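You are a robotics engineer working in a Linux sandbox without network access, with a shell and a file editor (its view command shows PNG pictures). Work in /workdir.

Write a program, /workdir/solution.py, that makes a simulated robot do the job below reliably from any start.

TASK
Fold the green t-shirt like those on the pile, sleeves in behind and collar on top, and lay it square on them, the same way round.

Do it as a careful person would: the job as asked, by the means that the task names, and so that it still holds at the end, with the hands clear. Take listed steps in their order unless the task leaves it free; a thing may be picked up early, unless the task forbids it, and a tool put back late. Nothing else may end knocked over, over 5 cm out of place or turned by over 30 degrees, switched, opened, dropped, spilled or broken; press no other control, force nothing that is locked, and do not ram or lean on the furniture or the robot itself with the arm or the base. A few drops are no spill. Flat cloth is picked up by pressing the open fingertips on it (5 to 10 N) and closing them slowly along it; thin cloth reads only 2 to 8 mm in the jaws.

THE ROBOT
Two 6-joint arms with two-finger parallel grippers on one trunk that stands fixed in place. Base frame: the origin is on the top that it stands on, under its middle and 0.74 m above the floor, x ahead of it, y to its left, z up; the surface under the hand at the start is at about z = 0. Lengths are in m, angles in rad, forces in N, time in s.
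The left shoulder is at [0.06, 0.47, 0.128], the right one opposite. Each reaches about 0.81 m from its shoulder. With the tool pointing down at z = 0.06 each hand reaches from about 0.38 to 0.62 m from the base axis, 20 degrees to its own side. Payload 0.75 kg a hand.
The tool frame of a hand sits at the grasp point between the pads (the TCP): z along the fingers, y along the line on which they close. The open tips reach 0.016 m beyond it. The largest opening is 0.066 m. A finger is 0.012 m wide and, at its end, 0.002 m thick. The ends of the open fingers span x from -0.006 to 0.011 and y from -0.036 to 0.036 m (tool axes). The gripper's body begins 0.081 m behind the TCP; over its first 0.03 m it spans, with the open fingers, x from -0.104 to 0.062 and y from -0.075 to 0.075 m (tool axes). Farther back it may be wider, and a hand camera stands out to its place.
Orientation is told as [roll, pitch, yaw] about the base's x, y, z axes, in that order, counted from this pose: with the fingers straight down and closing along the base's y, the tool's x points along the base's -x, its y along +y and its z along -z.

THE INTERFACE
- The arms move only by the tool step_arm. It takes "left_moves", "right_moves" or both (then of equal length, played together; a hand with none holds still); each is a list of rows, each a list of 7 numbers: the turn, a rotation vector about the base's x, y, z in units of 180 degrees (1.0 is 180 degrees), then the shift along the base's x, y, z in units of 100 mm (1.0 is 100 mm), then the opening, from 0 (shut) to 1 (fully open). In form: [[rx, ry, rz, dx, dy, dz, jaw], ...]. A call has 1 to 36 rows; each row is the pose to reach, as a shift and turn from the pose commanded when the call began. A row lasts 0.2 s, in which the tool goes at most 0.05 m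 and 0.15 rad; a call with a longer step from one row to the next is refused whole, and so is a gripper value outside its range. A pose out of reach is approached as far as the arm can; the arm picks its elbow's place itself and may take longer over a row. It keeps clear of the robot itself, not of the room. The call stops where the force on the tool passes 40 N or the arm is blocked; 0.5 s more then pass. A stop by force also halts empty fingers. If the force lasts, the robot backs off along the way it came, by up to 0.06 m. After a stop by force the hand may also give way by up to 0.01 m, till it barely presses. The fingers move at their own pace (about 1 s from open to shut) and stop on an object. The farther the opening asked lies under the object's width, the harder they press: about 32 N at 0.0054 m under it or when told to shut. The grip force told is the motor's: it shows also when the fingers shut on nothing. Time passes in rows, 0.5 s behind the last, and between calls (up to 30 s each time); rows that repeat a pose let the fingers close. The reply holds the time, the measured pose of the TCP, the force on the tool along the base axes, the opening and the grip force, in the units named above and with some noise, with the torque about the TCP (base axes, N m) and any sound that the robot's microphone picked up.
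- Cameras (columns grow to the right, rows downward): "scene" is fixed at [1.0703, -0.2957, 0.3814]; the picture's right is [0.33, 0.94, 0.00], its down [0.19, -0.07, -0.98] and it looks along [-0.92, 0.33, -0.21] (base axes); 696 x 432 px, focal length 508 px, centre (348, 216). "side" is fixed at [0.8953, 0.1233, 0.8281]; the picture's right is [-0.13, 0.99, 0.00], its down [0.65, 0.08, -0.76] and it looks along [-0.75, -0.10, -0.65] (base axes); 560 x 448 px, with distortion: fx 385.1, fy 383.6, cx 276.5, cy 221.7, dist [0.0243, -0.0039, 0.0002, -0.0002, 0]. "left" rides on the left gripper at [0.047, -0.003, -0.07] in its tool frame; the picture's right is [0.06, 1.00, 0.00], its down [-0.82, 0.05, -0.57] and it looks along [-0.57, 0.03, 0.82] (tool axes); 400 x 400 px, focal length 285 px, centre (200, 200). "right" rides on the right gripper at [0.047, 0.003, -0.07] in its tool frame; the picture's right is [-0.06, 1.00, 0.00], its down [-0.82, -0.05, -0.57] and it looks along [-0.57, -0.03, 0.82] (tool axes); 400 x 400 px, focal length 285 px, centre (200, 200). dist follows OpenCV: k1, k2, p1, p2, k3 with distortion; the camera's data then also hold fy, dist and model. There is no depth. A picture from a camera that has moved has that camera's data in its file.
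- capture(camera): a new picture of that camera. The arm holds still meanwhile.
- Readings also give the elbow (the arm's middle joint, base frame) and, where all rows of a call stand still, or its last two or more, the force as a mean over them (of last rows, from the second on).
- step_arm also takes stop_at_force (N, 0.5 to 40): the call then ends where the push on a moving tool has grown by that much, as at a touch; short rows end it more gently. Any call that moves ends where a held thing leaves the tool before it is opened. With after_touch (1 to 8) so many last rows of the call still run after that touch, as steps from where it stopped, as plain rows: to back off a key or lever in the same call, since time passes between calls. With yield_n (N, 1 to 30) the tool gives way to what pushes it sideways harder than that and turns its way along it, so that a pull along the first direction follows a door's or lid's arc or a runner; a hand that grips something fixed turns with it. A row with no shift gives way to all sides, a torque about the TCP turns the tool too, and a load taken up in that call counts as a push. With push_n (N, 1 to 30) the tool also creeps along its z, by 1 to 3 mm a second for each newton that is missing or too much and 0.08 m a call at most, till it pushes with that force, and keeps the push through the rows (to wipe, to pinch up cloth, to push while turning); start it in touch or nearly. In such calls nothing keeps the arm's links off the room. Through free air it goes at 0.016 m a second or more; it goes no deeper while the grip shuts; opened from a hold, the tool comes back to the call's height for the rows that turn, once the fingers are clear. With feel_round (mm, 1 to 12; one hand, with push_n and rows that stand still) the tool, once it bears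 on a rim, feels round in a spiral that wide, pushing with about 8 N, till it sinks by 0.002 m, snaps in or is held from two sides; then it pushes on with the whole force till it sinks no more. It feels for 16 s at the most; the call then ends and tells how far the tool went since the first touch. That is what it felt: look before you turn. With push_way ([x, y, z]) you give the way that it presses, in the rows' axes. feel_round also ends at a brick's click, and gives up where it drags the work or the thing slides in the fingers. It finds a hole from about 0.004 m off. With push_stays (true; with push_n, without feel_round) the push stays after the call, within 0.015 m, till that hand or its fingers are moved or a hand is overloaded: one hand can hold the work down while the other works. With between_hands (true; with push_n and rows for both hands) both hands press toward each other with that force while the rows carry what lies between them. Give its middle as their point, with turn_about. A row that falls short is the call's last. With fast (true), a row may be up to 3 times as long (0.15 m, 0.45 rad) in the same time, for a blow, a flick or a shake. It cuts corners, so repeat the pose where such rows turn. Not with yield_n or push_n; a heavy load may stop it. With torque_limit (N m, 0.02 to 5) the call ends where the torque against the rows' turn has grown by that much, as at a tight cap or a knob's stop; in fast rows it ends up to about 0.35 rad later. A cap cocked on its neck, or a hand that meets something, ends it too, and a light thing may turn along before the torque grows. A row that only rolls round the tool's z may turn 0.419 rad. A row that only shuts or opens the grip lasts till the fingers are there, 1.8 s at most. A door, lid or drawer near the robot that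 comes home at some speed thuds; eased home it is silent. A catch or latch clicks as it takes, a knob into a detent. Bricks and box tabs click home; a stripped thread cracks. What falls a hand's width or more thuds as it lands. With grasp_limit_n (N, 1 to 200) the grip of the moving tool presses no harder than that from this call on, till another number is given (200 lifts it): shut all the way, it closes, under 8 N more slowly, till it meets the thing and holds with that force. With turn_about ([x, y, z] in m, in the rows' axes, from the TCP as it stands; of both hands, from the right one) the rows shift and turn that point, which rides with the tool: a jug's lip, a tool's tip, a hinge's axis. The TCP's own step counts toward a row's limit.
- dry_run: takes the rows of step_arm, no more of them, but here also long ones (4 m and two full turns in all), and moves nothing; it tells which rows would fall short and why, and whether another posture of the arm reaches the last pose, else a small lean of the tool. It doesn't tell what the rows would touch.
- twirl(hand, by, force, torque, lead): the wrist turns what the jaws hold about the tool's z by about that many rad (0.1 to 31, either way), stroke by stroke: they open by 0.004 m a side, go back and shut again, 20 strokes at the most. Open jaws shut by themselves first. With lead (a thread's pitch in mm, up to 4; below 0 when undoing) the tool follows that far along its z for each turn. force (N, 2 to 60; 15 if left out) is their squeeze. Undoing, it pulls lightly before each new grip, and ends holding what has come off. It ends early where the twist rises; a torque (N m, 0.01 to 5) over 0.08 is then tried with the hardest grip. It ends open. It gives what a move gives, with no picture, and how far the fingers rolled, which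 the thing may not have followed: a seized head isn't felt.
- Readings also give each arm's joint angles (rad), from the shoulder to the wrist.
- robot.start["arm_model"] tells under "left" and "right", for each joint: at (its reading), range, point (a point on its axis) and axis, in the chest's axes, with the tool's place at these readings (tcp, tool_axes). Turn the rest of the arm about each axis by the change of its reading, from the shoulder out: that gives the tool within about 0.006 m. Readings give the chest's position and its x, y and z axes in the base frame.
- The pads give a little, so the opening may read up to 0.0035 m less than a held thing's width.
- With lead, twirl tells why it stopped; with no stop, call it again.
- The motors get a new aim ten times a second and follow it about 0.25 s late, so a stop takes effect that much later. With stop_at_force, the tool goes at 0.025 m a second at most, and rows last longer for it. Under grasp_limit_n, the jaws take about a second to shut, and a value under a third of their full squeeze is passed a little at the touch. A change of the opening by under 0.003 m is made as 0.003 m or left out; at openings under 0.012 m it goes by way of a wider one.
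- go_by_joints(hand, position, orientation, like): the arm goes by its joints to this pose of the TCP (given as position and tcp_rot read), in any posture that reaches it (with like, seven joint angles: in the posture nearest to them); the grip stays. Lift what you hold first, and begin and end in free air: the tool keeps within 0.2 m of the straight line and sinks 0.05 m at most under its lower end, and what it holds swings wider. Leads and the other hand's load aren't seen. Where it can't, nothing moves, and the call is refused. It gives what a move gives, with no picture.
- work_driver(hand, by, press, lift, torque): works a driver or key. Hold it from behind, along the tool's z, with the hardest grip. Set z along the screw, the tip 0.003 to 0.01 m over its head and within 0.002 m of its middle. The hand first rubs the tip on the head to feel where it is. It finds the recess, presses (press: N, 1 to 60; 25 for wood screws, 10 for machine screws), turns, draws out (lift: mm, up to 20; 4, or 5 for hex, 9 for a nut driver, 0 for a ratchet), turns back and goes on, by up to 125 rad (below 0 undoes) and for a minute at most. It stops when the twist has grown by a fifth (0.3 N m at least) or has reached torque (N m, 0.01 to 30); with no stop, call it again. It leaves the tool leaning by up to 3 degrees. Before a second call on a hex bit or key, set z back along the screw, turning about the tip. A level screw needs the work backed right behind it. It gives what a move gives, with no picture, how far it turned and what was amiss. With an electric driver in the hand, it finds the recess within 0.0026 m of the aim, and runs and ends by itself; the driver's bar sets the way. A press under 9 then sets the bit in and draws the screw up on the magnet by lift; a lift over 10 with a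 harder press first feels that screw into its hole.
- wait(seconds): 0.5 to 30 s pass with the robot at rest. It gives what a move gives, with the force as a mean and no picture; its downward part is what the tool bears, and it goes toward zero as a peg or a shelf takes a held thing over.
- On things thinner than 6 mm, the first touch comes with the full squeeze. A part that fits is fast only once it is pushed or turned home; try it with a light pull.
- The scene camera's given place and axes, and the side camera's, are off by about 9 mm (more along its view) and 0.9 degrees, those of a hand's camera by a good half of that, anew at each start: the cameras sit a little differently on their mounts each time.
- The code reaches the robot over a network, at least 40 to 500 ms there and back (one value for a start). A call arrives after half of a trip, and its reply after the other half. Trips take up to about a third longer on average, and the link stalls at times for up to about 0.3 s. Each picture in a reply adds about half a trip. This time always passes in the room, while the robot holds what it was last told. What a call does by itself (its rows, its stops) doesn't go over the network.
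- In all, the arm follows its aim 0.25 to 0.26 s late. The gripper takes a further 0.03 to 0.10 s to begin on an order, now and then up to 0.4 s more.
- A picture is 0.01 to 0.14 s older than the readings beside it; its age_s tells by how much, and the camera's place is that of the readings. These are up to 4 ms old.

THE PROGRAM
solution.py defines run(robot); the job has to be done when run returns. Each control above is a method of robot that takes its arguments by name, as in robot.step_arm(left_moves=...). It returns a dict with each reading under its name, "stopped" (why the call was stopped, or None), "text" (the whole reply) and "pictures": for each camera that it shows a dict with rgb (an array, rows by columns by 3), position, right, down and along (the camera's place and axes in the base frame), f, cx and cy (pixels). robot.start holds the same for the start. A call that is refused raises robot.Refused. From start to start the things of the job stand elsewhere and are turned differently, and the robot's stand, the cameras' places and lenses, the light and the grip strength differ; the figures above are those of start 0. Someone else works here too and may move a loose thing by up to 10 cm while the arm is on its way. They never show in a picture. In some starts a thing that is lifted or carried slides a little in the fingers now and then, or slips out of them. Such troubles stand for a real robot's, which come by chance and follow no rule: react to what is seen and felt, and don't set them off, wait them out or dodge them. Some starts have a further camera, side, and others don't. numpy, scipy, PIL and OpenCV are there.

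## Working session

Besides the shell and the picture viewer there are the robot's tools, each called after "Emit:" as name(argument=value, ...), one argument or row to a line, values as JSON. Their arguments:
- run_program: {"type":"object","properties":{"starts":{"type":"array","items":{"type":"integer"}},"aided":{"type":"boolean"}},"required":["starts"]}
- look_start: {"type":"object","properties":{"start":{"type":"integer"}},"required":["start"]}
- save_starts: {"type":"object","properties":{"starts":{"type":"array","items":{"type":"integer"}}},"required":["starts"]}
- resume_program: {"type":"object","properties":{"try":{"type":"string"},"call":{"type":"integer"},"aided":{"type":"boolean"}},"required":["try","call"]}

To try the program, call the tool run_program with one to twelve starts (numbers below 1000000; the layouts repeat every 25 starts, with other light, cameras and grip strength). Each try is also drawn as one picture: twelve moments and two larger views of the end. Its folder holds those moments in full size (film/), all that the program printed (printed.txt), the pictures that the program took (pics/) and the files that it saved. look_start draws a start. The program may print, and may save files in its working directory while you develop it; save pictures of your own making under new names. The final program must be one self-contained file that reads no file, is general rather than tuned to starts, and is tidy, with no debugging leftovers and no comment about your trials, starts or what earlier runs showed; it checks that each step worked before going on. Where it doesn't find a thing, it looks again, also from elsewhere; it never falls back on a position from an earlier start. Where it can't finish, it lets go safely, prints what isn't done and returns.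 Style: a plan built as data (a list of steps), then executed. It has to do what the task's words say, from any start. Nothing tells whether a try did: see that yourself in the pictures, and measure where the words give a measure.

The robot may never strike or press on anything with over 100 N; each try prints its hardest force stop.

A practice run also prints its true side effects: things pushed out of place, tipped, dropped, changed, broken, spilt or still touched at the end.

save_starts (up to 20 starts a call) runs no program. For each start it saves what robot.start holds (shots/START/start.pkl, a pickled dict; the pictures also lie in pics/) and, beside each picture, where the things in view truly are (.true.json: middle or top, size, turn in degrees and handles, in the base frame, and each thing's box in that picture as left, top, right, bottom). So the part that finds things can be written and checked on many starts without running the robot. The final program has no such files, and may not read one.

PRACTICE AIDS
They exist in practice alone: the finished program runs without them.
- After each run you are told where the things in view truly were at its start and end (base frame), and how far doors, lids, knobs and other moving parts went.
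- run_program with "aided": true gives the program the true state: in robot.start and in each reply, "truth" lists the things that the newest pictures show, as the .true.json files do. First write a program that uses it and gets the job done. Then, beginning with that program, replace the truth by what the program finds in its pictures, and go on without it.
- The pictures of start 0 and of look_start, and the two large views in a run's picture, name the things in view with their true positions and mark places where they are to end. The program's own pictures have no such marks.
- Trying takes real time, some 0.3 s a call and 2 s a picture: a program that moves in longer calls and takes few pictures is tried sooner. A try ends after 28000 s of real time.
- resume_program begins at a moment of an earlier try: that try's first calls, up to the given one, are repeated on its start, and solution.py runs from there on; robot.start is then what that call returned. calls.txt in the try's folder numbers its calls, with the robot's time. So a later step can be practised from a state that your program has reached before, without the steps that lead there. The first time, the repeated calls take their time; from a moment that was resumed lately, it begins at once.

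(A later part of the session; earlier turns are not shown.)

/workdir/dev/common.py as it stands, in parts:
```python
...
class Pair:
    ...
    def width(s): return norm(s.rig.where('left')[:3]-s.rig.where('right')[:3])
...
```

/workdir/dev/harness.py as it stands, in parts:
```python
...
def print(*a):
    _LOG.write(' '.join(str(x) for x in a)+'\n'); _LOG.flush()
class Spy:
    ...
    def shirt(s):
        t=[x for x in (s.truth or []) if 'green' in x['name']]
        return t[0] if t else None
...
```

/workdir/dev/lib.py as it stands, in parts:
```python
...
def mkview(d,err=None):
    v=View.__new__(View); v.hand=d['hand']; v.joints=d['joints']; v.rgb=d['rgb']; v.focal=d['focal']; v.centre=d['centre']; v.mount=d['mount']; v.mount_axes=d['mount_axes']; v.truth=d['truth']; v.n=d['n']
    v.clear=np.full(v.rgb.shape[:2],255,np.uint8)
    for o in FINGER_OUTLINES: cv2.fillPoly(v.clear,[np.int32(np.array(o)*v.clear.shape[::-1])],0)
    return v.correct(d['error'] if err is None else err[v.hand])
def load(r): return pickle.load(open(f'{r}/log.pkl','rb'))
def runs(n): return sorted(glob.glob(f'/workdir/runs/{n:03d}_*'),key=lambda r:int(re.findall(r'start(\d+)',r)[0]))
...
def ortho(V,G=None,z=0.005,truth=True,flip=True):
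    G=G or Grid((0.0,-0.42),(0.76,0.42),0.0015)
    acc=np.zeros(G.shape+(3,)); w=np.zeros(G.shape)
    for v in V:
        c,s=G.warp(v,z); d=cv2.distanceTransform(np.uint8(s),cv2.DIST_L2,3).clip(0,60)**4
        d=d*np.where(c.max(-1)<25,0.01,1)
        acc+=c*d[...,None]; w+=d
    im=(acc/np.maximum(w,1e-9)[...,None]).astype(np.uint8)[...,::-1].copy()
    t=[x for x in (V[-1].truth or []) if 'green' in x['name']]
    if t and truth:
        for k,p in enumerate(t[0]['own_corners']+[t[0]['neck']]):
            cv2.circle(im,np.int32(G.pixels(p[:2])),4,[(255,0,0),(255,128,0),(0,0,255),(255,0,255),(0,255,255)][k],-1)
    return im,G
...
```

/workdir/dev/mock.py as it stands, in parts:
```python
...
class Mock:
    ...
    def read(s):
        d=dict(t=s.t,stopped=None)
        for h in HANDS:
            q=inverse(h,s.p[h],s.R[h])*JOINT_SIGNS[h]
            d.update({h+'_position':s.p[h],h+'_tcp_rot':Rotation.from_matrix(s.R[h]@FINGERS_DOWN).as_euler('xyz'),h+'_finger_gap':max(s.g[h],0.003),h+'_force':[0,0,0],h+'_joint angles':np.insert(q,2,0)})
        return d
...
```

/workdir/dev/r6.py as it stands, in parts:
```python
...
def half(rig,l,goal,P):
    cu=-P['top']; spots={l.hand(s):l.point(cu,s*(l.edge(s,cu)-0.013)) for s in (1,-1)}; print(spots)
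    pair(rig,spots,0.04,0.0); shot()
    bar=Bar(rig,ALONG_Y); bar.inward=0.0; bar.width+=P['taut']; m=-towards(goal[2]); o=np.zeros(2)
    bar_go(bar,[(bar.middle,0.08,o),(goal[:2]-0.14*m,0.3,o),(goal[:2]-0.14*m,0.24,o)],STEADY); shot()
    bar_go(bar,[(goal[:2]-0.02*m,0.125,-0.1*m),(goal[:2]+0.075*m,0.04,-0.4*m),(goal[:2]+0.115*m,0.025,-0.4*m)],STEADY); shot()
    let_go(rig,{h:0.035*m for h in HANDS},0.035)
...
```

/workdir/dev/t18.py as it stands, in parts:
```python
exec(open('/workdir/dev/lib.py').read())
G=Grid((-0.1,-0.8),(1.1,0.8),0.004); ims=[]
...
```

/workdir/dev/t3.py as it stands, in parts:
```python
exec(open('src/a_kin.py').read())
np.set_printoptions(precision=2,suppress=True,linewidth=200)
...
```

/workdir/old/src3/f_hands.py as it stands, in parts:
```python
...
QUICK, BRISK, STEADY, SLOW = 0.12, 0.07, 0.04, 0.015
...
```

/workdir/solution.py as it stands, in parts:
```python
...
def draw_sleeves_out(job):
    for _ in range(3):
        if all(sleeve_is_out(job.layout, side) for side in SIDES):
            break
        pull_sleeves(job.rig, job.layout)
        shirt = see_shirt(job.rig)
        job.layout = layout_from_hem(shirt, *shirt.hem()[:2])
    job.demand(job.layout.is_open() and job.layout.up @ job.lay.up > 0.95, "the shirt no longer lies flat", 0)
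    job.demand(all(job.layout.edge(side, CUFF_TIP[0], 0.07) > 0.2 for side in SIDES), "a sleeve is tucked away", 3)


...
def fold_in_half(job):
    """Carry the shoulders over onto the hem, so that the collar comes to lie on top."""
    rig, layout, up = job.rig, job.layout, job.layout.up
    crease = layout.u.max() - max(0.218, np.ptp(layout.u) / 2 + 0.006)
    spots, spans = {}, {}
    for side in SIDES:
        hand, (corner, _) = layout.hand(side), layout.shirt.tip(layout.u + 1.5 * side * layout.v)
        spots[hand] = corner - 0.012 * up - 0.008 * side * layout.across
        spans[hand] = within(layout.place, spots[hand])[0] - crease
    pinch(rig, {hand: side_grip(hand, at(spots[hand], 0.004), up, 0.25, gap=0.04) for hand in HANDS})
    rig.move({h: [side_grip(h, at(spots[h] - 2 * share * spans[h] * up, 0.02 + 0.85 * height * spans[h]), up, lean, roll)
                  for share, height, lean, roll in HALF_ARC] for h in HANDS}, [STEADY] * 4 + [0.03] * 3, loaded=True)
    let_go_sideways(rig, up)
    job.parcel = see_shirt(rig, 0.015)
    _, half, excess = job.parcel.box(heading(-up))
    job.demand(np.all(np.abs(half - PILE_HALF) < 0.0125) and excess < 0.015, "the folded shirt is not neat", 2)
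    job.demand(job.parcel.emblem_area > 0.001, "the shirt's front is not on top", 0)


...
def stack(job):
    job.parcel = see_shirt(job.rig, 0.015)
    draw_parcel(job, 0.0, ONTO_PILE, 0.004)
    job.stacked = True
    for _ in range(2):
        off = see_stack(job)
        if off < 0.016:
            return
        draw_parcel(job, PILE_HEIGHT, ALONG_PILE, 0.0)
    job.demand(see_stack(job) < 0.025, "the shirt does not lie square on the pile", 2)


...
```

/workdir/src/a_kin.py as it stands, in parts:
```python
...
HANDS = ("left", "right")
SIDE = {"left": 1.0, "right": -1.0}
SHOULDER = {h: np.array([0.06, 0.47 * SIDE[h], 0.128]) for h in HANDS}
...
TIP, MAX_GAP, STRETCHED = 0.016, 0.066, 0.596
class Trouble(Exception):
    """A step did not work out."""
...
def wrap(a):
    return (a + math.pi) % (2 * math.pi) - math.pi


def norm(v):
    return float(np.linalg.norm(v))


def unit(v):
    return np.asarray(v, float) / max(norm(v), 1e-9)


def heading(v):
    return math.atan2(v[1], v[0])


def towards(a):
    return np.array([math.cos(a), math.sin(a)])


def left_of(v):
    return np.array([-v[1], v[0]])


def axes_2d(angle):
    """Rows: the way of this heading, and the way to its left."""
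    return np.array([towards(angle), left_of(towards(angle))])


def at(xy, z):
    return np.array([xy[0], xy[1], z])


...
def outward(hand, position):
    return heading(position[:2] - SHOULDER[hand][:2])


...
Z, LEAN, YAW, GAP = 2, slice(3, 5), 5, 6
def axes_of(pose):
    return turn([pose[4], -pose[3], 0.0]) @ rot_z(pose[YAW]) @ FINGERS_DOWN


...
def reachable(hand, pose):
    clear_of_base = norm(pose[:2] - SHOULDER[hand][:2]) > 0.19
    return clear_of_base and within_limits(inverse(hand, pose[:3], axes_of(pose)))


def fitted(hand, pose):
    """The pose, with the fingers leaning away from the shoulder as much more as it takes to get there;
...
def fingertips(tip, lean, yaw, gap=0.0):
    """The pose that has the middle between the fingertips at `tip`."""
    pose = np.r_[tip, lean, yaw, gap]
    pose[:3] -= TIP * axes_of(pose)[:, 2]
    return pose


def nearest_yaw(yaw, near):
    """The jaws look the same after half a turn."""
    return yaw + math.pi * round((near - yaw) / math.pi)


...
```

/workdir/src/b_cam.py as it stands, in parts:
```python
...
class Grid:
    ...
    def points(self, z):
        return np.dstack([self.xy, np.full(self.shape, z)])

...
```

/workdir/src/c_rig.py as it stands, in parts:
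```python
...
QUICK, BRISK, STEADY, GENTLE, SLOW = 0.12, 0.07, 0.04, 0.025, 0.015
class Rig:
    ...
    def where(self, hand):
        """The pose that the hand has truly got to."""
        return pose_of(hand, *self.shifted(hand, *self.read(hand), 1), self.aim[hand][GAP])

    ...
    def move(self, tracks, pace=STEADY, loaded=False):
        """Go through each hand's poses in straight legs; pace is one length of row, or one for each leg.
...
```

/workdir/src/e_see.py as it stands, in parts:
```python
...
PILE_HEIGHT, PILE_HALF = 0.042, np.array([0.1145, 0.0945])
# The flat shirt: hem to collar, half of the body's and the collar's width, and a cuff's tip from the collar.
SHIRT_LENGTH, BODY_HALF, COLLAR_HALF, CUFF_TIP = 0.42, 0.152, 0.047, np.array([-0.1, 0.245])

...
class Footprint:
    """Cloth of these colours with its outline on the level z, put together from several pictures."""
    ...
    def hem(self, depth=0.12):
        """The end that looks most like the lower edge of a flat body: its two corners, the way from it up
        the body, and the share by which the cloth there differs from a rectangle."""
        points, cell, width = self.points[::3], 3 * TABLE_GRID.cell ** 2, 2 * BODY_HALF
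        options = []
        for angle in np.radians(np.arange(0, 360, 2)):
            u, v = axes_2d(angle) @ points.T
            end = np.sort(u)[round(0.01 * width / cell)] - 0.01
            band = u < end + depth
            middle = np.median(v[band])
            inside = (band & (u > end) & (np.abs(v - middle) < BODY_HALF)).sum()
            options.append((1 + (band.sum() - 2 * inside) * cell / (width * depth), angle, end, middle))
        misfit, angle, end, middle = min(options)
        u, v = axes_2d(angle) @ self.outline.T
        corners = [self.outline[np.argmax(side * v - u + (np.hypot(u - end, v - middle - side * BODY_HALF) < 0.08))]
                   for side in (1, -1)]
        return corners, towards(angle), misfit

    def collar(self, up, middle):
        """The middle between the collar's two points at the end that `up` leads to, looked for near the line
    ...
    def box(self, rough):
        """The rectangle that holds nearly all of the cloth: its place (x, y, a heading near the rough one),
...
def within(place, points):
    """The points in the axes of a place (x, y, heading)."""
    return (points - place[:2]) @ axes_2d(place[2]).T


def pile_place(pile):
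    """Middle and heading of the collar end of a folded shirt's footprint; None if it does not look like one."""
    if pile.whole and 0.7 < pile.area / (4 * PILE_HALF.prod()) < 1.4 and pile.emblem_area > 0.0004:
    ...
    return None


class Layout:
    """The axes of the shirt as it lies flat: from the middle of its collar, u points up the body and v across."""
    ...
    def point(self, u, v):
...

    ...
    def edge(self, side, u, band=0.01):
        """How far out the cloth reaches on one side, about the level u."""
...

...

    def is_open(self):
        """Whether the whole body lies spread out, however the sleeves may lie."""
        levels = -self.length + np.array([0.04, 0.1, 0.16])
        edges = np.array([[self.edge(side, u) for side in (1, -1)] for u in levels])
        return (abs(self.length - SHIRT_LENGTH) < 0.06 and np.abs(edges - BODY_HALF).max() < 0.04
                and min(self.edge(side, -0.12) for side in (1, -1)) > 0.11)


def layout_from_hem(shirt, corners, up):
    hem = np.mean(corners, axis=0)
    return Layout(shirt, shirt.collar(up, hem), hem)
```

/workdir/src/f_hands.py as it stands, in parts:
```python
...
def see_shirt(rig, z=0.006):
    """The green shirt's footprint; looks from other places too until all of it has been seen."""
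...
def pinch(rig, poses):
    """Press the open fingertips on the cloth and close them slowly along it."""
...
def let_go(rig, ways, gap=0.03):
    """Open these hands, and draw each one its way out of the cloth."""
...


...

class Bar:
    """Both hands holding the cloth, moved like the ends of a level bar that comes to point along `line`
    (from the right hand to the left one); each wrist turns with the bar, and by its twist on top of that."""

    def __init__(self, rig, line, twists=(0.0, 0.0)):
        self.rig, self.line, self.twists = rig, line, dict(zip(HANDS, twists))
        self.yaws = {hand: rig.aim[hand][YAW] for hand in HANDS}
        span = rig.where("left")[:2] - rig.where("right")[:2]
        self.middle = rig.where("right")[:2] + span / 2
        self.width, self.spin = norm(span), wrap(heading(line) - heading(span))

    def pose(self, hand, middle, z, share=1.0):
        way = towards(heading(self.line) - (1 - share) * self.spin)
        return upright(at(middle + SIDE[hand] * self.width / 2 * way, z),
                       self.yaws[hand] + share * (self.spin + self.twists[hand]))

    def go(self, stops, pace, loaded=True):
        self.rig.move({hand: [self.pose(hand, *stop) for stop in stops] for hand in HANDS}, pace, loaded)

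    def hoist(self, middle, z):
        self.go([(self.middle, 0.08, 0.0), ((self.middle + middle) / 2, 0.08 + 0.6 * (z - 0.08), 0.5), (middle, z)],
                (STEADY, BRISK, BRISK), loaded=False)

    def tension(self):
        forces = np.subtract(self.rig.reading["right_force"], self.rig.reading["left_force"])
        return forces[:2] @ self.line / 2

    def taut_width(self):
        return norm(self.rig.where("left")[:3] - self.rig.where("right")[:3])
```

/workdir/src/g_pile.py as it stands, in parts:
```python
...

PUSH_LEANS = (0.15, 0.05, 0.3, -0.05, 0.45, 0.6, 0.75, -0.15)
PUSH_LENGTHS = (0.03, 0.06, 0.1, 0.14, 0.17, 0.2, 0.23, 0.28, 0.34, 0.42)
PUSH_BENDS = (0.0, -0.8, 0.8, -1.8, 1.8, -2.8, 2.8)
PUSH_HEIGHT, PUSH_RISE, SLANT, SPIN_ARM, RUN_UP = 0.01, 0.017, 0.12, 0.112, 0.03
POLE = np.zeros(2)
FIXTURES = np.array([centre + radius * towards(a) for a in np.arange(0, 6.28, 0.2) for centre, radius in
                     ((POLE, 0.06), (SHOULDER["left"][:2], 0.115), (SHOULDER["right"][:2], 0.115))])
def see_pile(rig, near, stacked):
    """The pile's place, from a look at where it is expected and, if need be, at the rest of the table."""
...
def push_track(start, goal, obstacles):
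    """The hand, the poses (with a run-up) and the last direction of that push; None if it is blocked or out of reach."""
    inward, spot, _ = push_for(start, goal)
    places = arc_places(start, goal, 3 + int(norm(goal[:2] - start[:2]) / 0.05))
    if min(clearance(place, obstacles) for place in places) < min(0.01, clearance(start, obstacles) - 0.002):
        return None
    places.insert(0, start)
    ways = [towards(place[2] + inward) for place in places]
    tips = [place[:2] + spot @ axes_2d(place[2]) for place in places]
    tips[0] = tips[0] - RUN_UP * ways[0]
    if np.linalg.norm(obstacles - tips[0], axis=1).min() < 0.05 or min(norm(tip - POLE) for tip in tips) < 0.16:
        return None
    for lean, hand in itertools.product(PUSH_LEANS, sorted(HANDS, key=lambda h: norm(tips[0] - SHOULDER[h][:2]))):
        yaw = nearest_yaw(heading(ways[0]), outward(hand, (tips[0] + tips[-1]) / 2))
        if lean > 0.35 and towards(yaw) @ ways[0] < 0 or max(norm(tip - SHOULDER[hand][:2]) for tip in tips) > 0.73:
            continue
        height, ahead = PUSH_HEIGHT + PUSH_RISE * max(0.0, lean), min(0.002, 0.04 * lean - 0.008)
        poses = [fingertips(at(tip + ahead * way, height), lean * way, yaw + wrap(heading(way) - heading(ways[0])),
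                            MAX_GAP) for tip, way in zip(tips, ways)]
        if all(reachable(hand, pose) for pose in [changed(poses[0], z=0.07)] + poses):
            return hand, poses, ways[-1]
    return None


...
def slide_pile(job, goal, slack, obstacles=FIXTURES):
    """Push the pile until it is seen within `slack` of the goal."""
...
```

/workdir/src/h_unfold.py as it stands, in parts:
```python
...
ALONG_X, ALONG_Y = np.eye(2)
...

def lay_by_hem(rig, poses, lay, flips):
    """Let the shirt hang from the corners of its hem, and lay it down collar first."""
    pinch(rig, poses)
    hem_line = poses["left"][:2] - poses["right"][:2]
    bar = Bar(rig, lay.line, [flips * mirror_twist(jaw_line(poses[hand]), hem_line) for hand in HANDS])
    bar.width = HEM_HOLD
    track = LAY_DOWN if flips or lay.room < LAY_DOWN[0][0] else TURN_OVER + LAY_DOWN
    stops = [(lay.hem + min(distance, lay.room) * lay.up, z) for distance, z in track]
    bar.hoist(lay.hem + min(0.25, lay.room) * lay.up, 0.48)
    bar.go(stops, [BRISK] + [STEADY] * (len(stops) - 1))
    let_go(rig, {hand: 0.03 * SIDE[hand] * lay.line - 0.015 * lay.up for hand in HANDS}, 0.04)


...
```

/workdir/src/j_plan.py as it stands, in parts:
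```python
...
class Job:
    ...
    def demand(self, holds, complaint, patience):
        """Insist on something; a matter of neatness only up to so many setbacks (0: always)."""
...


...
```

View /workdir/tmp/a.jpg

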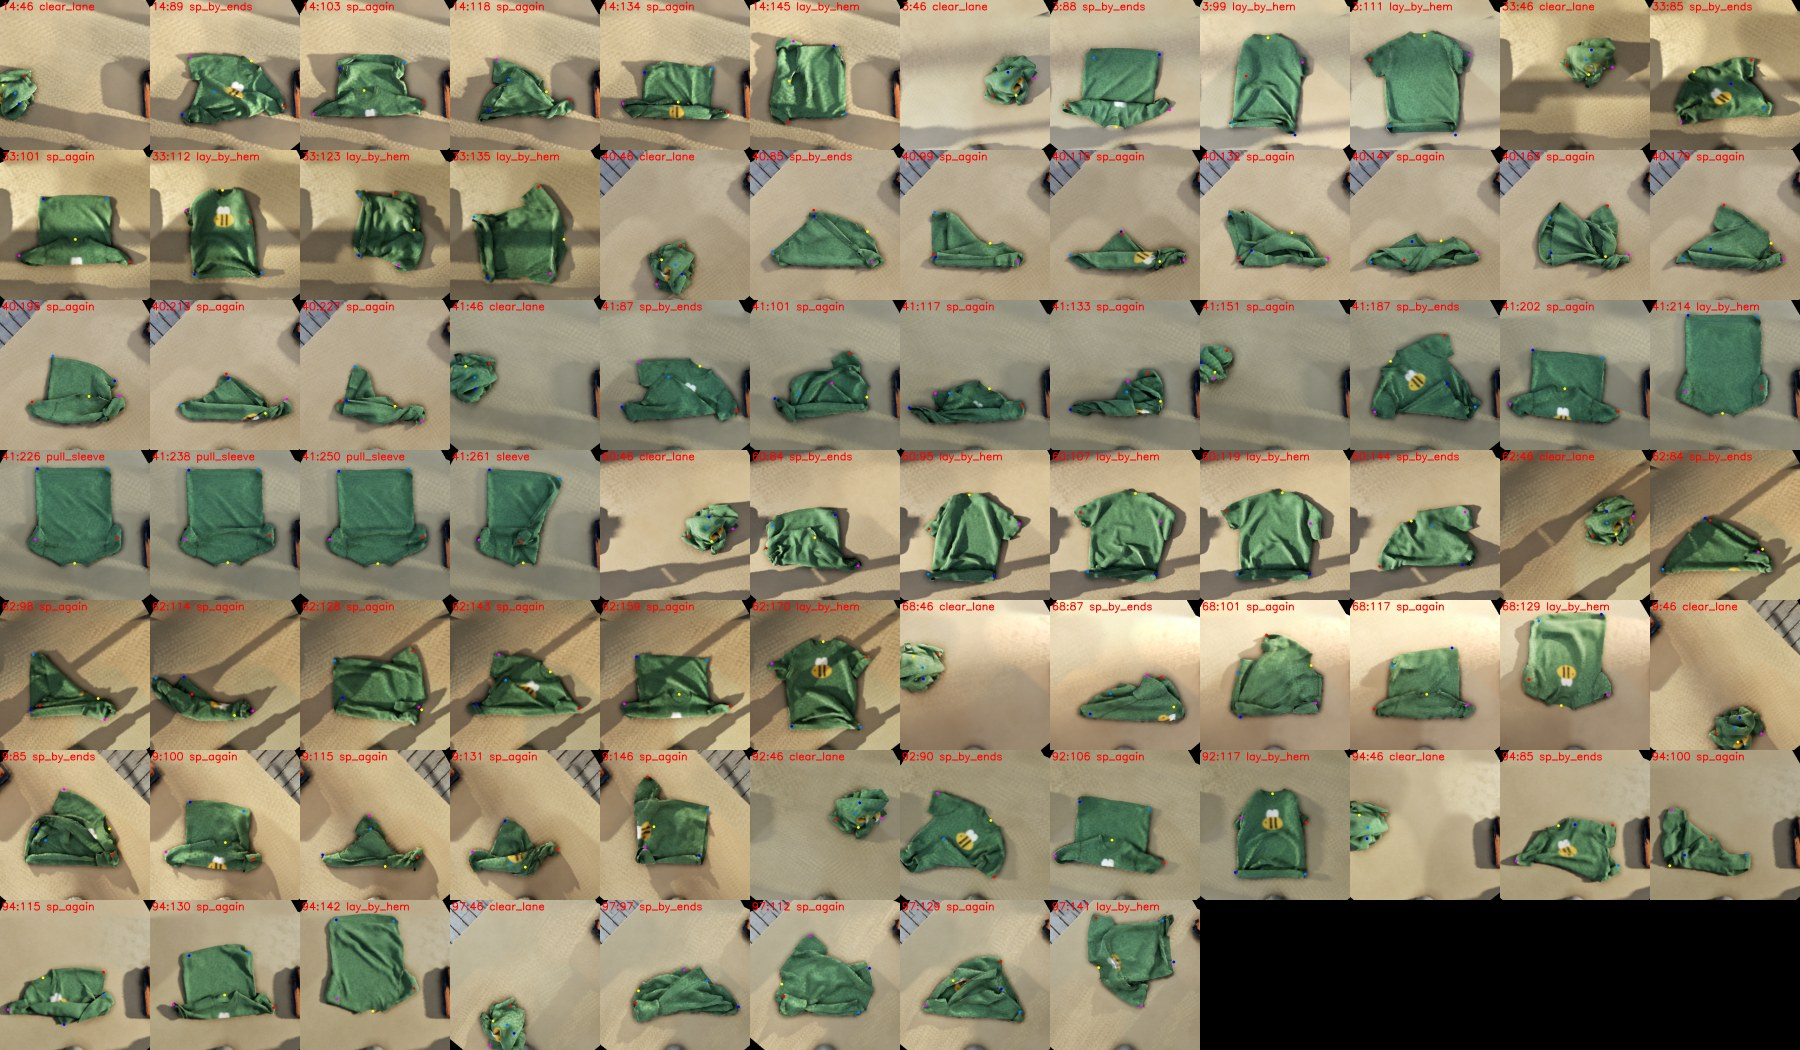

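```bash
cd /workdir; python - <<'E'
import re
p='src/f_hands.py'; s=open(p).read()
i=s.index('class Bar:')
s=s[:i]+'''class Bar:
    """Both hands holding the cloth, their fingertips moved like the ends of a level bar that comes to point along
    `line` (from the right hand to the left one). Each wrist turns with the bar, and by its twist on top of that;
    each hand leans toward the other by its slant."""

    def __init__(self, rig, line, twists=(0.0, 0.0), slants=(0.0, 0.0)):
        self.rig, self.line = rig, line
        self.twists, self.slants = dict(zip(HANDS, twists)), dict(zip(HANDS, slants))
        self.yaws = {hand: rig.aim[hand][YAW] for hand in HANDS}
        left, right = self.ends()
        self.middle, self.width = (left + right) / 2, norm(left - right)
        self.spin = wrap(heading(line) - heading(left - right))

    def ends(self):
        return [tip_of(self.rig.where(hand))[:2] for hand in HANDS]

    def pose(self, hand, middle, z, share=1.0, lean=np.zeros(2)):
        way = SIDE[hand] * towards(heading(self.line) - (1 - share) * self.spin)
        tip, yaw = at(middle + self.width / 2 * way, z), self.yaws[hand] + share * (self.spin + self.twists[hand])
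        return fingertips(tip, fitted(hand, fingertips(tip, lean - self.slants[hand] * way, yaw))[LEAN], yaw)

    def go(self, stops, pace, loaded=True):
        self.rig.move({hand: [self.pose(hand, *stop) for stop in stops] for hand in HANDS}, pace, loaded)

    def hoist(self, middle, z):
        self.go([(self.middle, 0.065, 0.0), ((self.middle + middle) / 2, 0.025 + 0.6 * z, 0.5), (middle, z)],
                (STEADY, BRISK, BRISK), loaded=False)

    def tension(self):
        forces = np.subtract(self.rig.reading["right_force"], self.rig.reading["left_force"])
        return forces[:2] @ self.line / 2
'''
open(p,'w').write(s)
p='src/a_kin.py'; s=open(p).read()
s=s.replace('''def nearest_yaw(''','''def tip_of(pose):
    return pose[:3] + TIP * axes_of(pose)[:, 2]


def nearest_yaw(''')
open(p,'w').write(s)
p='src/g_pile.py'; s=open(p).read()
s=s.replace("PUSH_LEANS = (0.15, 0.05, 0.3, -0.05, 0.45, 0.6, 0.75, -0.15)","PUSH_LEANS = (0.35, 0.45, 0.25, 0.55, 0.15, 0.05)")
s=s.replace("PUSH_HEIGHT, PUSH_RISE, SLANT, SPIN_ARM, RUN_UP = 0.01, 0.017, 0.12, 0.112, 0.03","PUSH_HEIGHT, SLANT, SPIN_ARM, RUN_UP = 0.01, 0.12, 0.112, 0.035")
s=s.replace('''        if lean > 0.35 and towards(yaw) @ ways[0] < 0 or max(norm(tip - SHOULDER[hand][:2]) for tip in tips) > 0.73:
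            continue
        height, ahead = PUSH_HEIGHT + PUSH_RISE * max(0.0, lean), min(0.002, 0.04 * lean - 0.008)
        poses = [fingertips(at(tip + ahead * way, height), lean * way, yaw + wrap(heading(way) - heading(ways[0])),
                            MAX_GAP) for tip, way in zip(tips, ways)]
''','''        if lean > 0.4 and towards(yaw) @ ways[0] < 0 or max(norm(tip - SHOULDER[hand][:2]) for tip in tips) > 0.7:
            continue
        poses = [fingertips(at(tip, PUSH_HEIGHT), lean * way, yaw + wrap(heading(way) - heading(ways[0])), MAX_GAP)
                 for tip, way in zip(tips, ways)]
''')
open(p,'w').write(s)
E
cat > src/i_fold.py <<'E'


# ------------------------------------------------------- folding and stacking
# Both folds are made in the air: the shirt hangs from the two ends of a crease, and is laid down so that what is
# beyond the crease comes to lie behind the front. First the lower half goes behind, then both sides with the sleeves.

HALF_LENGTH, SIDE_CREASE = 0.22, 0.095
FOLD_PLACE, PARKING = np.array([0.31, 0.0]), np.array([0.575, 0.0, math.pi / 2])
MEETING, MEETING_SLACK = np.array([0.305, 0.0]), np.array([0.03, 0.035, 0.25])
# Tracks of the fingertips: how far toward the held crease from the middle of where the shirt is to lie, how high
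# over it, and how much the fingers lean back. The side fold goes out to lay the far side down, and returns over it.
HALF_TRACK = ((-0.14, 0.285, 0.0), (-0.14, 0.225, 0.0), (-0.02, 0.11, 0.1), (0.07, 0.03, 0.4), (0.108, 0.016, 0.4))
SIDE_TRACK = ((0.02, 0.365, 0.0), (0.02, 0.335, 0.0), (-0.11, 0.195, 0.0), (-0.145, 0.185, 0.0), (-0.04, 0.11, 0.1),
              (0.04, 0.03, 0.3), (0.065, 0.02, 0.3))
FOUR_LAYERS = 0.0052


def pinch_crease(rig, spots, level, gap, line, goal):
    """Pinch the ends of a crease, closing across it, with room in the wrists to turn it along `line` at the goal.
    The hands lean toward each other to keep their bodies apart; more so one that has to face the other with its
    bulky side."""
    span = spots["left"] - spots["right"]
    spin, poses, slants = wrap(heading(line) - heading(span)), {}, []
    for hand in HANDS:
        out, start, end = SIDE[hand] * unit(span), outward(hand, spots[hand]), outward(hand, goal)
        yaw, best = start + wrap(heading(out) - start), 0.15
        if max(abs(yaw - start), abs(yaw + spin - end)) > 2.6:
            yaw, best = start + wrap(heading(-out) - start), 0.35
        options = [(fingertips(at(spots[hand], level + 0.004), -slant * out, yaw, gap), slant)
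                   for slant in (best * (norm(span) < 0.22) + np.array([0, -0.05, 0.1, -0.1, 0.2, -0.2, 0.3, 0.45]))]
        poses[hand], slant = next((option for option in options if reachable(hand, option[0])), (None, 0.0))
        slants.append(slant)
    pinch(rig, poses)
    bar = Bar(rig, line, slants=slants)
    bar.width += 0.012
    return bar


def lay_crease(bar, level, middle, way, track):
    """Hoist the cloth clear of the table, turn it in the air and lay it down; `way` leads to the held crease's side."""
    stops = [(middle + along * way, level + z, 1.0, -lean * way) for along, z, lean in track]
    start, top = stops[0][:2]
    turning = [(bar.middle + share * (start - bar.middle), top, share) for share in (0.0, 0.33, 0.67)]
    lift = [(bar.middle, tip_of(bar.rig.aim["left"])[Z] + 0.06, 0.0)]
    bar.go(lift + turning * bool(abs(bar.spin) > 0.5) + stops[:1], STEADY)
    bar.go(stops[1:], [STEADY] * (len(stops) - 4) + [0.03] * 3)
    let_go(bar.rig, {hand: 0.035 * way for hand in HANDS}, 0.035)


def fold_in_half(job):
    """Take the side seams at mid-height, and lay the shirt down on its own lower half."""
    layout, facing = job.layout, ALONG_X * np.sign(job.layout.up[0])
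    spots = {layout.hand(side): layout.point(-HALF_LENGTH, side * (layout.edge(side, -HALF_LENGTH) - 0.013))
             for side in (1, -1)}
    bar = pinch_crease(job.rig, spots, 0.0, 0.04, ALONG_Y, FOLD_PLACE)
    lay_crease(bar, 0.0, FOLD_PLACE, -facing, HALF_TRACK)
    job.layout = half_layout(see_shirt(job.rig, 0.01), facing)
    job.demand(abs(job.layout.length - 2 * PILE_HALF[0]) < 0.03, "the shirt is not folded at the right length", 3)


def half_layout(shirt, facing):
    """The axes of the shirt when folded in half; its lower edge is the fold."""
    corners, up, _ = shirt.hem(0.04, facing)
    fold = np.mean(corners, axis=0)
    fold = fold + up * np.percentile((shirt.points - fold) @ up, 0.3)
    return Layout(shirt, shirt.collar(up, fold), fold)


def fold_sides(job, shape, crease, level, gap, place, to_level, track=SIDE_TRACK):
    """Hang the half-folded shirt from the line v = crease and lay it at this place, with both sides behind it."""
    u, v = shape
    on_line = u[np.abs(v - crease + 0.005) < 0.006]
    ends = dict(zip(HANDS, (on_line.max() - 0.028, on_line.min() + 0.014)))
    spots = {hand: job.axes[:2] + (end, crease) @ axes_2d(job.axes[2]) for hand, end in ends.items()}
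    up = towards(place[2])
    bar = pinch_crease(job.rig, spots, level, gap, up, place[:2])
    middle = place[:2] + (sum(ends.values()) - u.max() - u.min()) / 2 * up
    lay_crease(bar, to_level, middle, left_of(up), track)
E
grep -n "def hem" -A 22 src/e_see.py | head -5
```

```text
75:    def hem(self, depth=0.12):
76-        """The end that looks most like the lower edge of a flat body: its two corners, the way from it up
77-        the body, and the share by which the cloth there differs from a rectangle."""
78-        points, cell, width = self.points[::3], 3 * TABLE_GRID.cell ** 2, 2 * BODY_HALF
79-        options = []
```

```bash
cd /workdir; cat > dev/t19.py <<'E'
import re,glob,ast,numpy as np,sys
for r in sorted(glob.glob('/workdir/runs/%s_*'%sys.argv[1])):
    out=[]; cur=None; gaps={}
    for l in open(r+'/log.txt'):
        if l.startswith('>> spread') or l.startswith('>> lay_by'): cur=l.split()[1][:10]; G=None; gaps={}
        if cur and l.startswith('  #'):
            g=re.findall(r'\| (\w) \[([^\]]*)\] F\[[^\]]*\] gap ([\d.]+)',l)
            if len(g)==2 and all(float(x[2])<0.02 for x in g) and float(g[0][1].split(',')[2])>0.4 and float(g[1][1].split(',')[2])>0.4:
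                p=[np.array(ast.literal_eval(x[1])) for x in g]; G=(float(g[0][2]),float(g[1][2]),round(float(np.linalg.norm(p[0]-p[1])),2))
        if l.startswith('SHIRT') and cur:
            s=l.split(); out.append(f"{s[1]} {cur} {G} area {s[4]} mis {s[8]} L {s[10]}"); cur=None
    print(r[-10:]); print('   '+'\n   '.join(o for o in out if 'spread' in o))
E
python dev/t19.py 019
```

```text
19_start14
   #89 spread_by_ (0.002, 0.0032, 0.52) area 0.092 mis 0.157 L 0.248
   #103 spread_aga (0.0032, 0.0036, 0.44) area 0.081 mis 0.135 L 0.237
   #118 spread_aga (0.0032, 0.0052, 0.42) area 0.058 mis 0.251 L 0.328
   #134 spread_aga (0.0036, 0.0044, 0.46) area 0.073 mis 0.082 L 0.209
019_start3
   #88 spread_by_ (0.0021, 0.0034, 0.47) area 0.104 mis 0.047 L 0.329
19_start33
   #85 spread_by_ (0.0033, 0.0033, 0.45) area 0.080 mis 0.139 L 0.222
   #101 spread_aga (0.0044, 0.0033, 0.46) area 0.096 mis 0.042 L 0.283
19_start40
   #85 spread_by_ (0.0031, 0.0051, 0.46) area 0.075 mis 0.147 L 0.236
   #99 spread_aga (0.0043, 0.0043, 0.38) area 0.055 mis 0.242 L 0.110
   #115 spread_aga (0.0023, 0.0047, 0.47) area 0.038 mis 0.395 L 0.133
   #132 spread_aga (0.0031, 0.0035, 0.38) area 0.059 mis 0.193 L 0.133
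   #147 spread_aga (0.0027, 0.0047, 0.49) area 0.045 mis 0.371 L 0.106
   #163 spread_aga (0.0023, 0.0043, 0.36) area 0.073 mis 0.186 L 0.202
   #179 spread_aga (0.0023, 0.0039, 0.45) area 0.067 mis 0.171 L 0.227
   #195 spread_aga (0.0039, 0.0047, 0.41) area 0.076 mis 0.181 L 0.229
   #213 spread_aga (0.0039, 0.0066, 0.48) area 0.049 mis 0.255 L 0.154
   #227 spread_aga (0.0031, 0.0039, 0.35) area 0.041 mis 0.350 L 0.110
   #247 spread_aga (0.0027, 0.0023, 0.53) area 0.038 mis 0.390 L 0.132
   #263 spread_aga (0.0043, 0.0035, 0.39) area 0.040 mis 0.275 L 0.095
   #283 spread_aga (0.0043, 0.0066, 0.49) area 0.033 mis 0.486 L 0.102
   #299 spread_aga (0.0031, 0.0066, 0.52) area 0.060 mis 0.193 L 0.187
   #313 spread_aga (0.0031, 0.0047, 0.38) area 0.082 mis 0.079 L 0.282
19_start41
   #87 spread_by_ (0.0046, 0.0032, 0.51) area 0.090 mis 0.179 L 0.221
   #101 spread_aga (0.0032, 0.0027, 0.37) area 0.069 mis 0.233 L 0.208
   #117 spread_aga (0.0051, 0.0032, 0.45) area 0.052 mis 0.221 L 0.162
   #133 spread_aga (0.003, 0.0016, 0.4) area 0.039 mis 0.350 L 0.105
   #151 spread_aga (0.0037, 0.0, 0.52) area 0.024 mis 0.441 L 0.111
   #187 spread_by_ (0.0034, 0.0045, 0.37) area 0.108 mis 0.174 L 0.331
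   #202 spread_aga (0.0073, 0.0036, 0.48) area 0.094 mis 0.028 L 0.276
19_start60
   #84 spread_by_ (0.0043, 0.0043, 0.39) area 0.076 mis 0.091 L 0.215
   #144 spread_by_ (0.0027, 0.0047, 0.41) area 0.081 mis 0.211 L 0.193
   #159 spread_aga (0.0031, 0.0027, 0.45) area 0.105 mis 0.061 L 0.302
19_start62
   #84 spread_by_ (0.0037, 0.0041, 0.43) area 0.071 mis 0.150 L 0.213
   #98 spread_aga (0.003, 0.0048, 0.37) area 0.055 mis 0.214 L 0.277
   #114 spread_aga (0.0033, 0.0022, 0.49) area 0.040 mis 0.298 L 0.084
   #128 spread_aga (0.0033, 0.0044, 0.36) area 0.098 mis 0.123 L 0.347
   #143 spread_aga (0.0044, 0.003, 0.47) area 0.079 mis 0.188 L 0.220
   #159 spread_aga (0.0033, 0.0037, 0.48) area 0.085 mis 0.035 L 0.254
19_start68
   #87 spread_by_ (0.0032, 0.0046, 0.46) area 0.057 mis 0.295 L 0.135
   #101 spread_aga (0.0053, 0.0032, 0.36) area 0.098 mis 0.182 L 0.312
   #117 spread_aga (0.0046, 0.004, 0.44) area 0.088 mis 0.095 L 0.275
   #213 spread_by_ (0.003, 0.0039, 0.47) area 0.066 mis 0.220 L 0.178
   #227 spread_aga (0.0037, 0.0043, 0.38) area 0.087 mis 0.177 L 0.377
   #243 spread_aga (0.0032, 0.0037, 0.47) area 0.073 mis 0.167 L 0.194
   #258 spread_aga (0.0045, 0.0034, 0.43) area 0.082 mis 0.037 L 0.254
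   #320 spread_by_ (0.0056, 0.004, 0.48) area 0.104 mis 0.197 L 0.299
019_start9
   #85 spread_by_ (0.0022, 0.0038, 0.41) area 0.089 mis 0.172 L 0.319
   #100 spread_aga (0.0049, 0.0046, 0.43) area 0.083 mis 0.148 L 0.264
   #115 spread_aga (0.0027, 0.0049, 0.42) area 0.041 mis 0.385 L 0.231
   #131 spread_aga (0.003, 0.0062, 0.37) area 0.045 mis 0.246 L 0.203
   #146 spread_aga (0.003, 0.0035, 0.3) area 0.084 mis 0.073 L 0.315
   #239 spread_by_ (0.0038, 0.0038, 0.38) area 0.089 mis 0.198 L 0.374
   #255 spread_aga (0.0035, 0.0035, 0.48) area 0.076 mis 0.142 L 0.220
   #270 spread_aga (0.0041, 0.0035, 0.42) area 0.093 mis 0.073 L 0.280
19_start92
   #90 spread_by_ (0.0031, 0.004, 0.51) area 0.102 mis 0.175 L 0.278
   #106 spread_aga (0.0028, 0.0034, 0.5) area 0.095 mis 0.035 L 0.271
19_start94
   #85 spread_by_ (0.0045, 0.0043, 0.44) area 0.075 mis 0.185 L 0.201
   #100 spread_aga (0.0037, 0.0037, 0.35) area 0.057 mis 0.255 L 0.146
   #115 spread_aga (0.0045, 0.0043, 0.47) area 0.071 mis 0.183 L 0.195
   #130 spread_aga (0.0033, 0.003, 0.38) area 0.094 mis 0.082 L 0.290
   #273 spread_by_ (0.0036, 0.0036, 0.46) area 0.105 mis 0.189 L 0.294
   #288 spread_aga (0.0037, 0.0041, 0.49) area 0.094 mis 0.058 L 0.280
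19_start97
   #97 spread_by_ (0.0038, 0.0038, 0.46) area 0.065 mis 0.173 L 0.129
   #112 spread_aga (0.0029, 0.0038, 0.39) area 0.097 mis 0.159 L 0.337
   #129 spread_aga (0.0029, 0.0032, 0.47) area 0.075 mis 0.109 L 0.323
   #170 spread_by_ (0.0032, 0.0029, 0.46) area 0.074 mis 0.242 L 0.187
   #183 spread_aga (0.0038, 0.0032, 0.38) area 0.098 mis 0.029 L 0.300
```

```bash
cd /workdir; cat > src/i_fold.py <<'E'


# ------------------------------------------------------- folding and stacking
# Both folds are made in the air: the shirt hangs from the two ends of a crease, and is laid down so that what is
# beyond the crease comes to lie behind the front. First the lower half goes behind, then both sides with the sleeves.

HALF_LENGTH, SIDE_CREASE, EDGE_HOLD = 0.222, 0.095, 0.012
FOLD_PLACE, PARKING = np.array([0.31, 0.0]), np.array([0.575, 0.0, math.pi / 2])
MEETING, MEETING_SLACK = np.array([0.305, 0.0]), np.array([0.03, 0.035, 0.25])
# Tracks of the fingertips: how far toward the held crease from the middle of where the shirt is to lie, how high
# over it, and how much the fingers lean back. The side fold goes out to lay the far side down, and returns over it.
HALF_TRACK = np.array([(-0.14, 0.285, 0.0), (-0.14, 0.225, 0.0), (-0.02, 0.11, 0.1), (0.07, 0.03, 0.4),
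                       (0.108, 0.016, 0.4)])
SIDE_TRACK = np.array([(0.02, 0.365, 0.0), (0.02, 0.335, 0.0), (-0.11, 0.195, 0.0), (-0.145, 0.185, 0.0),
                       (-0.04, 0.11, 0.1), (0.04, 0.03, 0.3), (0.065, 0.02, 0.3)])
STACK_SLACKS = (0.014, 0.016, 0.018, 0.02, 0.022, 0.025)


def pinch_crease(rig, spots, level, gap, line, goal):
    """Pinch the ends of a crease, closing across it, with room in the wrists to turn it along `line` at the goal.
    Hands that are close lean toward each other to keep their bodies apart; more so one that has to face the other
    with its bulky side."""
    span = spots["left"] - spots["right"]
    spin, poses, slants = wrap(heading(line) - heading(span)), {}, []
    for hand in HANDS:
        out, start, end = SIDE[hand] * unit(span), outward(hand, spots[hand]), outward(hand, goal)
        yaw, best = start + wrap(heading(out) - start), 0.15
        if max(abs(yaw - start), abs(yaw + spin - end)) > 2.75:
            yaw, best = start + wrap(heading(-out) - start), 0.35
        options = [(fingertips(at(spots[hand], level + 0.004), -slant * out, yaw, gap), slant)
                   for slant in best * (norm(span) < 0.22) + np.array([0, -0.05, 0.1, -0.1, 0.2, -0.2, 0.3, 0.45])]
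        poses[hand], slant = next((option for option in options if reachable(hand, option[0])), (None, 0.0))
        slants.append(slant)
    pinch(rig, poses)
    bar = Bar(rig, line, slants=slants)
    bar.width += 0.012
    return bar


def lay_crease(bar, level, middle, way, track):
    """Hoist the cloth, turn it in the air and lay it down about this middle, with the held crease on `way`'s side."""
    stops = [(middle + along * way, level + z, 1.0, -lean * way) for along, z, lean in track]
    start, top = stops[0][:2]
    lift = [(bar.middle, bar.rig.aim["left"][Z] + 0.05, 0.0)]
    if abs(bar.spin) > 0.5:
        lift += [(bar.middle + share * (start - bar.middle), top, share) for share in (0.0, 0.33, 0.67)]
    bar.go(lift + stops[:1], STEADY)
    bar.go(stops[1:], [STEADY] * (len(stops) - 4) + [GENTLE] * 3)
    let_go(bar.rig, {hand: 0.035 * way for hand in HANDS}, 0.035)


def fold_in_half(job):
    """Take the side seams at mid-height, and lay the shirt down on its own lower half."""
    layout = flat_layout(job.shirt())
    job.demand(layout.is_open(), "the shirt no longer lies flat", 0)
    job.facing = ALONG_X * np.sign(layout.up[0])
    spots = {layout.hand(side): layout.point(-HALF_LENGTH, side * (layout.edge(side, -HALF_LENGTH) - EDGE_HOLD))
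             for side in (1, -1)}
    bar = pinch_crease(job.rig, spots, 0.0, 0.04, ALONG_Y, FOLD_PLACE)
    lay_crease(bar, 0.0, FOLD_PLACE, -job.facing, HALF_TRACK)


def lay_folded(job, layout, level, place, to_level, track):
    """Hang the shirt from its side crease and lay it at this place, with both sides behind it."""
    inner = min(SIDE_CREASE, layout.edge(1, -layout.length / 2) - 0.025)
    ends = layout.top(inner) - 0.028, layout.bottom(inner) + 0.014
    spots = {hand: layout.point(u, min(SIDE_CREASE, layout.edge(1, u) - EDGE_HOLD)) for hand, u in zip(HANDS, ends)}
    up = towards(place[2])
    bar = pinch_crease(job.rig, spots, level, 0.048, up, place[:2])
    lay_crease(bar, to_level, place[:2] + (sum(ends) + layout.length) / 2 * up, left_of(up), track)
    job.facing = up


def fold_sides(job):
    """Fold the sides and sleeves behind, and put the shirt down beyond where the pile is to come."""
    layout = half_layout(job.shirt(0.01), job.facing)
    job.demand(layout.shirt.emblem_area > 0.001, "the shirt's front is not on top", 0)
    job.demand(abs(layout.length - 2 * PILE_HALF[0]) < 0.022, "the shirt is not folded at the right length", 3)
    job.demand(min(layout.edge(side, 0.03 - layout.length) for side in (1, -1)) > 0.13, "a side is rolled in", 3)
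    lay_folded(job, layout, 0.0, PARKING, 0.0, SIDE_TRACK)


def fetch_pile(job):
    """Slide the pile to the middle between the arms, where both hands reach over it."""
    shirt = job.shirt(0.015)
    if not job.pile_moved:
        job.pile = job.pile_home = pile_place(see_pile(job.rig, job.pile, False))
    goal = np.r_[MEETING, nearest_yaw(0.0, job.pile_home[2])]
    slide_pile(job, goal, MEETING_SLACK, np.vstack([FIXTURES, shirt.outline[::6], shirt.outline[::6] - (0.02, 0.0)]))


def stack_errors(layout, pile):
    """How far the shirt reaches beyond the pile's edges: rows for the collar end, the lower end, the side of the held
    crease and the other side; each near both of its corners."""
    u, v = within(pile, layout.shirt.outline).T
    ends = [[(sign * u[np.abs(v - v.mean() - spot) < 0.008]).max(initial=0.0) - PILE_HALF[0] for spot in (0.05, -0.05)]
            for sign in (1, -1)]
    sides = [[(sign * v[np.abs(u - u.mean() - spot) < 0.008]).max(initial=0.0) - PILE_HALF[1] for spot in (0.07, -0.07)]
             for sign in (1, -1)]
    return np.array(ends + sides)


def stack(job):
    """Lay the shirt on the pile, and lay it anew, allowing for how it came to lie, until it lies square."""
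    track = SIDE_TRACK.copy()
    for slack in STACK_SLACKS:
        level = PILE_HEIGHT * job.stacked
        layout = parcel_layout(job.shirt(level + 0.015), job.facing)
        lay_folded(job, layout, level, job.pile, PILE_HEIGHT, track)
        job.stacked = True
        errors = stack_errors(parcel_layout(job.shirt(PILE_HEIGHT + 0.015), job.facing), job.pile)
        if np.abs(errors).max() < slack:
            return
    raise Trouble("the shirt does not lie square on the pile")
E
python - <<'E'
p='/workdir/src/e_see.py'; s=open(p).read()
s=s.replace('''    def hem(self, depth=0.12):
        """The end that looks most like the lower edge of a flat body: its two corners, the way from it up
        the body, and the share by which the cloth there differs from a rectangle."""''','''    def hem(self, depth=0.12, rough=0.0, spread=180):
        """The end that looks most like the lower edge of a flat body, within so many degrees of a rough heading: its
        two corners, the way from it up the body, and the share by which the cloth there differs from a rectangle."""''')
s=s.replace("for angle in np.radians(np.arange(0, 360, 2)):\n            u, v = axes_2d(angle) @ points.T","for angle in rough + np.radians(np.arange(-spread, spread, 2)):\n            u, v = axes_2d(angle) @ points.T")
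s=s.replace('''    def is_open(self):''','''    def bottom(self, v):
        return self.u[np.abs(self.v - v) < 0.003].min(initial=0.0)

    def is_open(self):''')
s=s.replace('''        levels = -self.length + np.array([0.04, 0.1, 0.16])
        edges = np.array([[self.edge(side, u) for side in (1, -1)] for u in levels])
        return (abs(self.length - SHIRT_LENGTH) < 0.06 and np.abs(edges - BODY_HALF).max() < 0.04
                and min(self.edge(side, -0.12) for side in (1, -1)) > 0.11)


def layout_from_hem(shirt, corners, up):
    hem = np.mean(corners, axis=0)
    return Layout(shirt, shirt.collar(up, hem), hem)
''','''        edges = np.array([[self.edge(side, u) for side in (1, -1)] for u in (-0.23, -0.27, -0.32)])
        return (abs(self.length - SHIRT_LENGTH) < 0.055 and np.abs(edges - BODY_HALF).max() < 0.035
                and edges.sum(1).min() > 0.265 and min(self.edge(side, -0.12) for side in (1, -1)) > 0.125)


def flat_layout(shirt):
    corners, up, _ = shirt.hem()
    hem = np.mean(corners, axis=0)
    return Layout(shirt, shirt.collar(up, hem), hem)


def half_layout(shirt, facing):
    """The axes of the shirt when it is folded in half, its collar roughly facing that way; the fold is its hem."""
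    corners, up, _ = shirt.hem(0.04, heading(facing), 20)
    fold = np.mean(corners, axis=0)
    fold += up * np.percentile((shirt.points - fold) @ up, 0.5)
    return Layout(shirt, shirt.collar(up, fold), fold)


def parcel_layout(shirt, facing):
    """The axes of the folded shirt: along its edges, and through the print on its chest."""
    if shirt.emblem_area < 0.001:
        raise Trouble("the shirt's front is not on top")
    place, half, _ = shirt.box(heading(facing))
    middle = place[:2] + within(place, shirt.emblem.mean(0))[1] * left_of(towards(place[2]))
    return Layout(shirt, middle + half[0] * towards(place[2]), middle - half[0] * towards(place[2]))
''')
s=s.replace('''# The flat shirt: hem to collar, half of the body's and the collar's width, and a cuff's tip from the collar.
SHIRT_LENGTH, BODY_HALF, COLLAR_HALF, CUFF_TIP = 0.42, 0.152, 0.047, np.array([-0.1, 0.245])''','''# The flat shirt: hem to collar, and half of the body's and of the collar's width.
SHIRT_LENGTH, BODY_HALF, COLLAR_HALF = 0.42, 0.152, 0.047''')
open(p,'w').write(s)
E
cat > dev/t20.py <<'E'
exec(open('/workdir/dev/lib.py').read())
# bee position relative to the truth for face-up flat states
for n in (14,15,16,17,18,19):
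  for r in runs(n):
    try: d=load(r)
    except Exception: continue
    V=d['views'][d.get('skip',28):]
    for a,b in zip(V,V[1:]):
        if b['n']-a['n']==1 and b.get('tag') in('lay_by_hem',) and b['truth']:
            f=Footprint([mkview(a),mkview(b)])
            if not f.found or f.emblem_area<0.002: continue
            l=flat_layout(f); t=[x for x in b['truth'] if 'green' in x['name']]
            if l.length<0.35 or not t: continue
            t=t[0]; c=np.array(t['own_corners'])[:,:2]; neck=np.array(t['neck'][:2]); hem=c[:2].mean(0); pl=np.r_[neck,heading(neck-hem)]
            print(r[-11:],b['n'],'L %.3f'%l.length,l.is_open(),'bee',within(l.place,f.emblem.mean(0)),'vs truth axis',within(pl,f.emblem.mean(0)),'collar',within(pl,l.collar),[round(l.edge(s,u),3) for u in(-0.12,-0.23,-0.27,-0.32) for s in(1,-1)])
E
python dev/t20.py 2>&1 | sed 's/np.float64//g'
```

```text
Traceback (most recent call last):
  File "/workdir/dev/t20.py", line 1, in <module>
    exec(open('/workdir/dev/lib.py').read())
    ~~~~^^^^^^^^^^^^^^^^^^^^^^^^^^^^^^^^^^^^
  File "<string>", line 2, in <module>
  File "<string>", line 86, in <module>
NameError: name 'draw_sleeves_out' is not defined
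```

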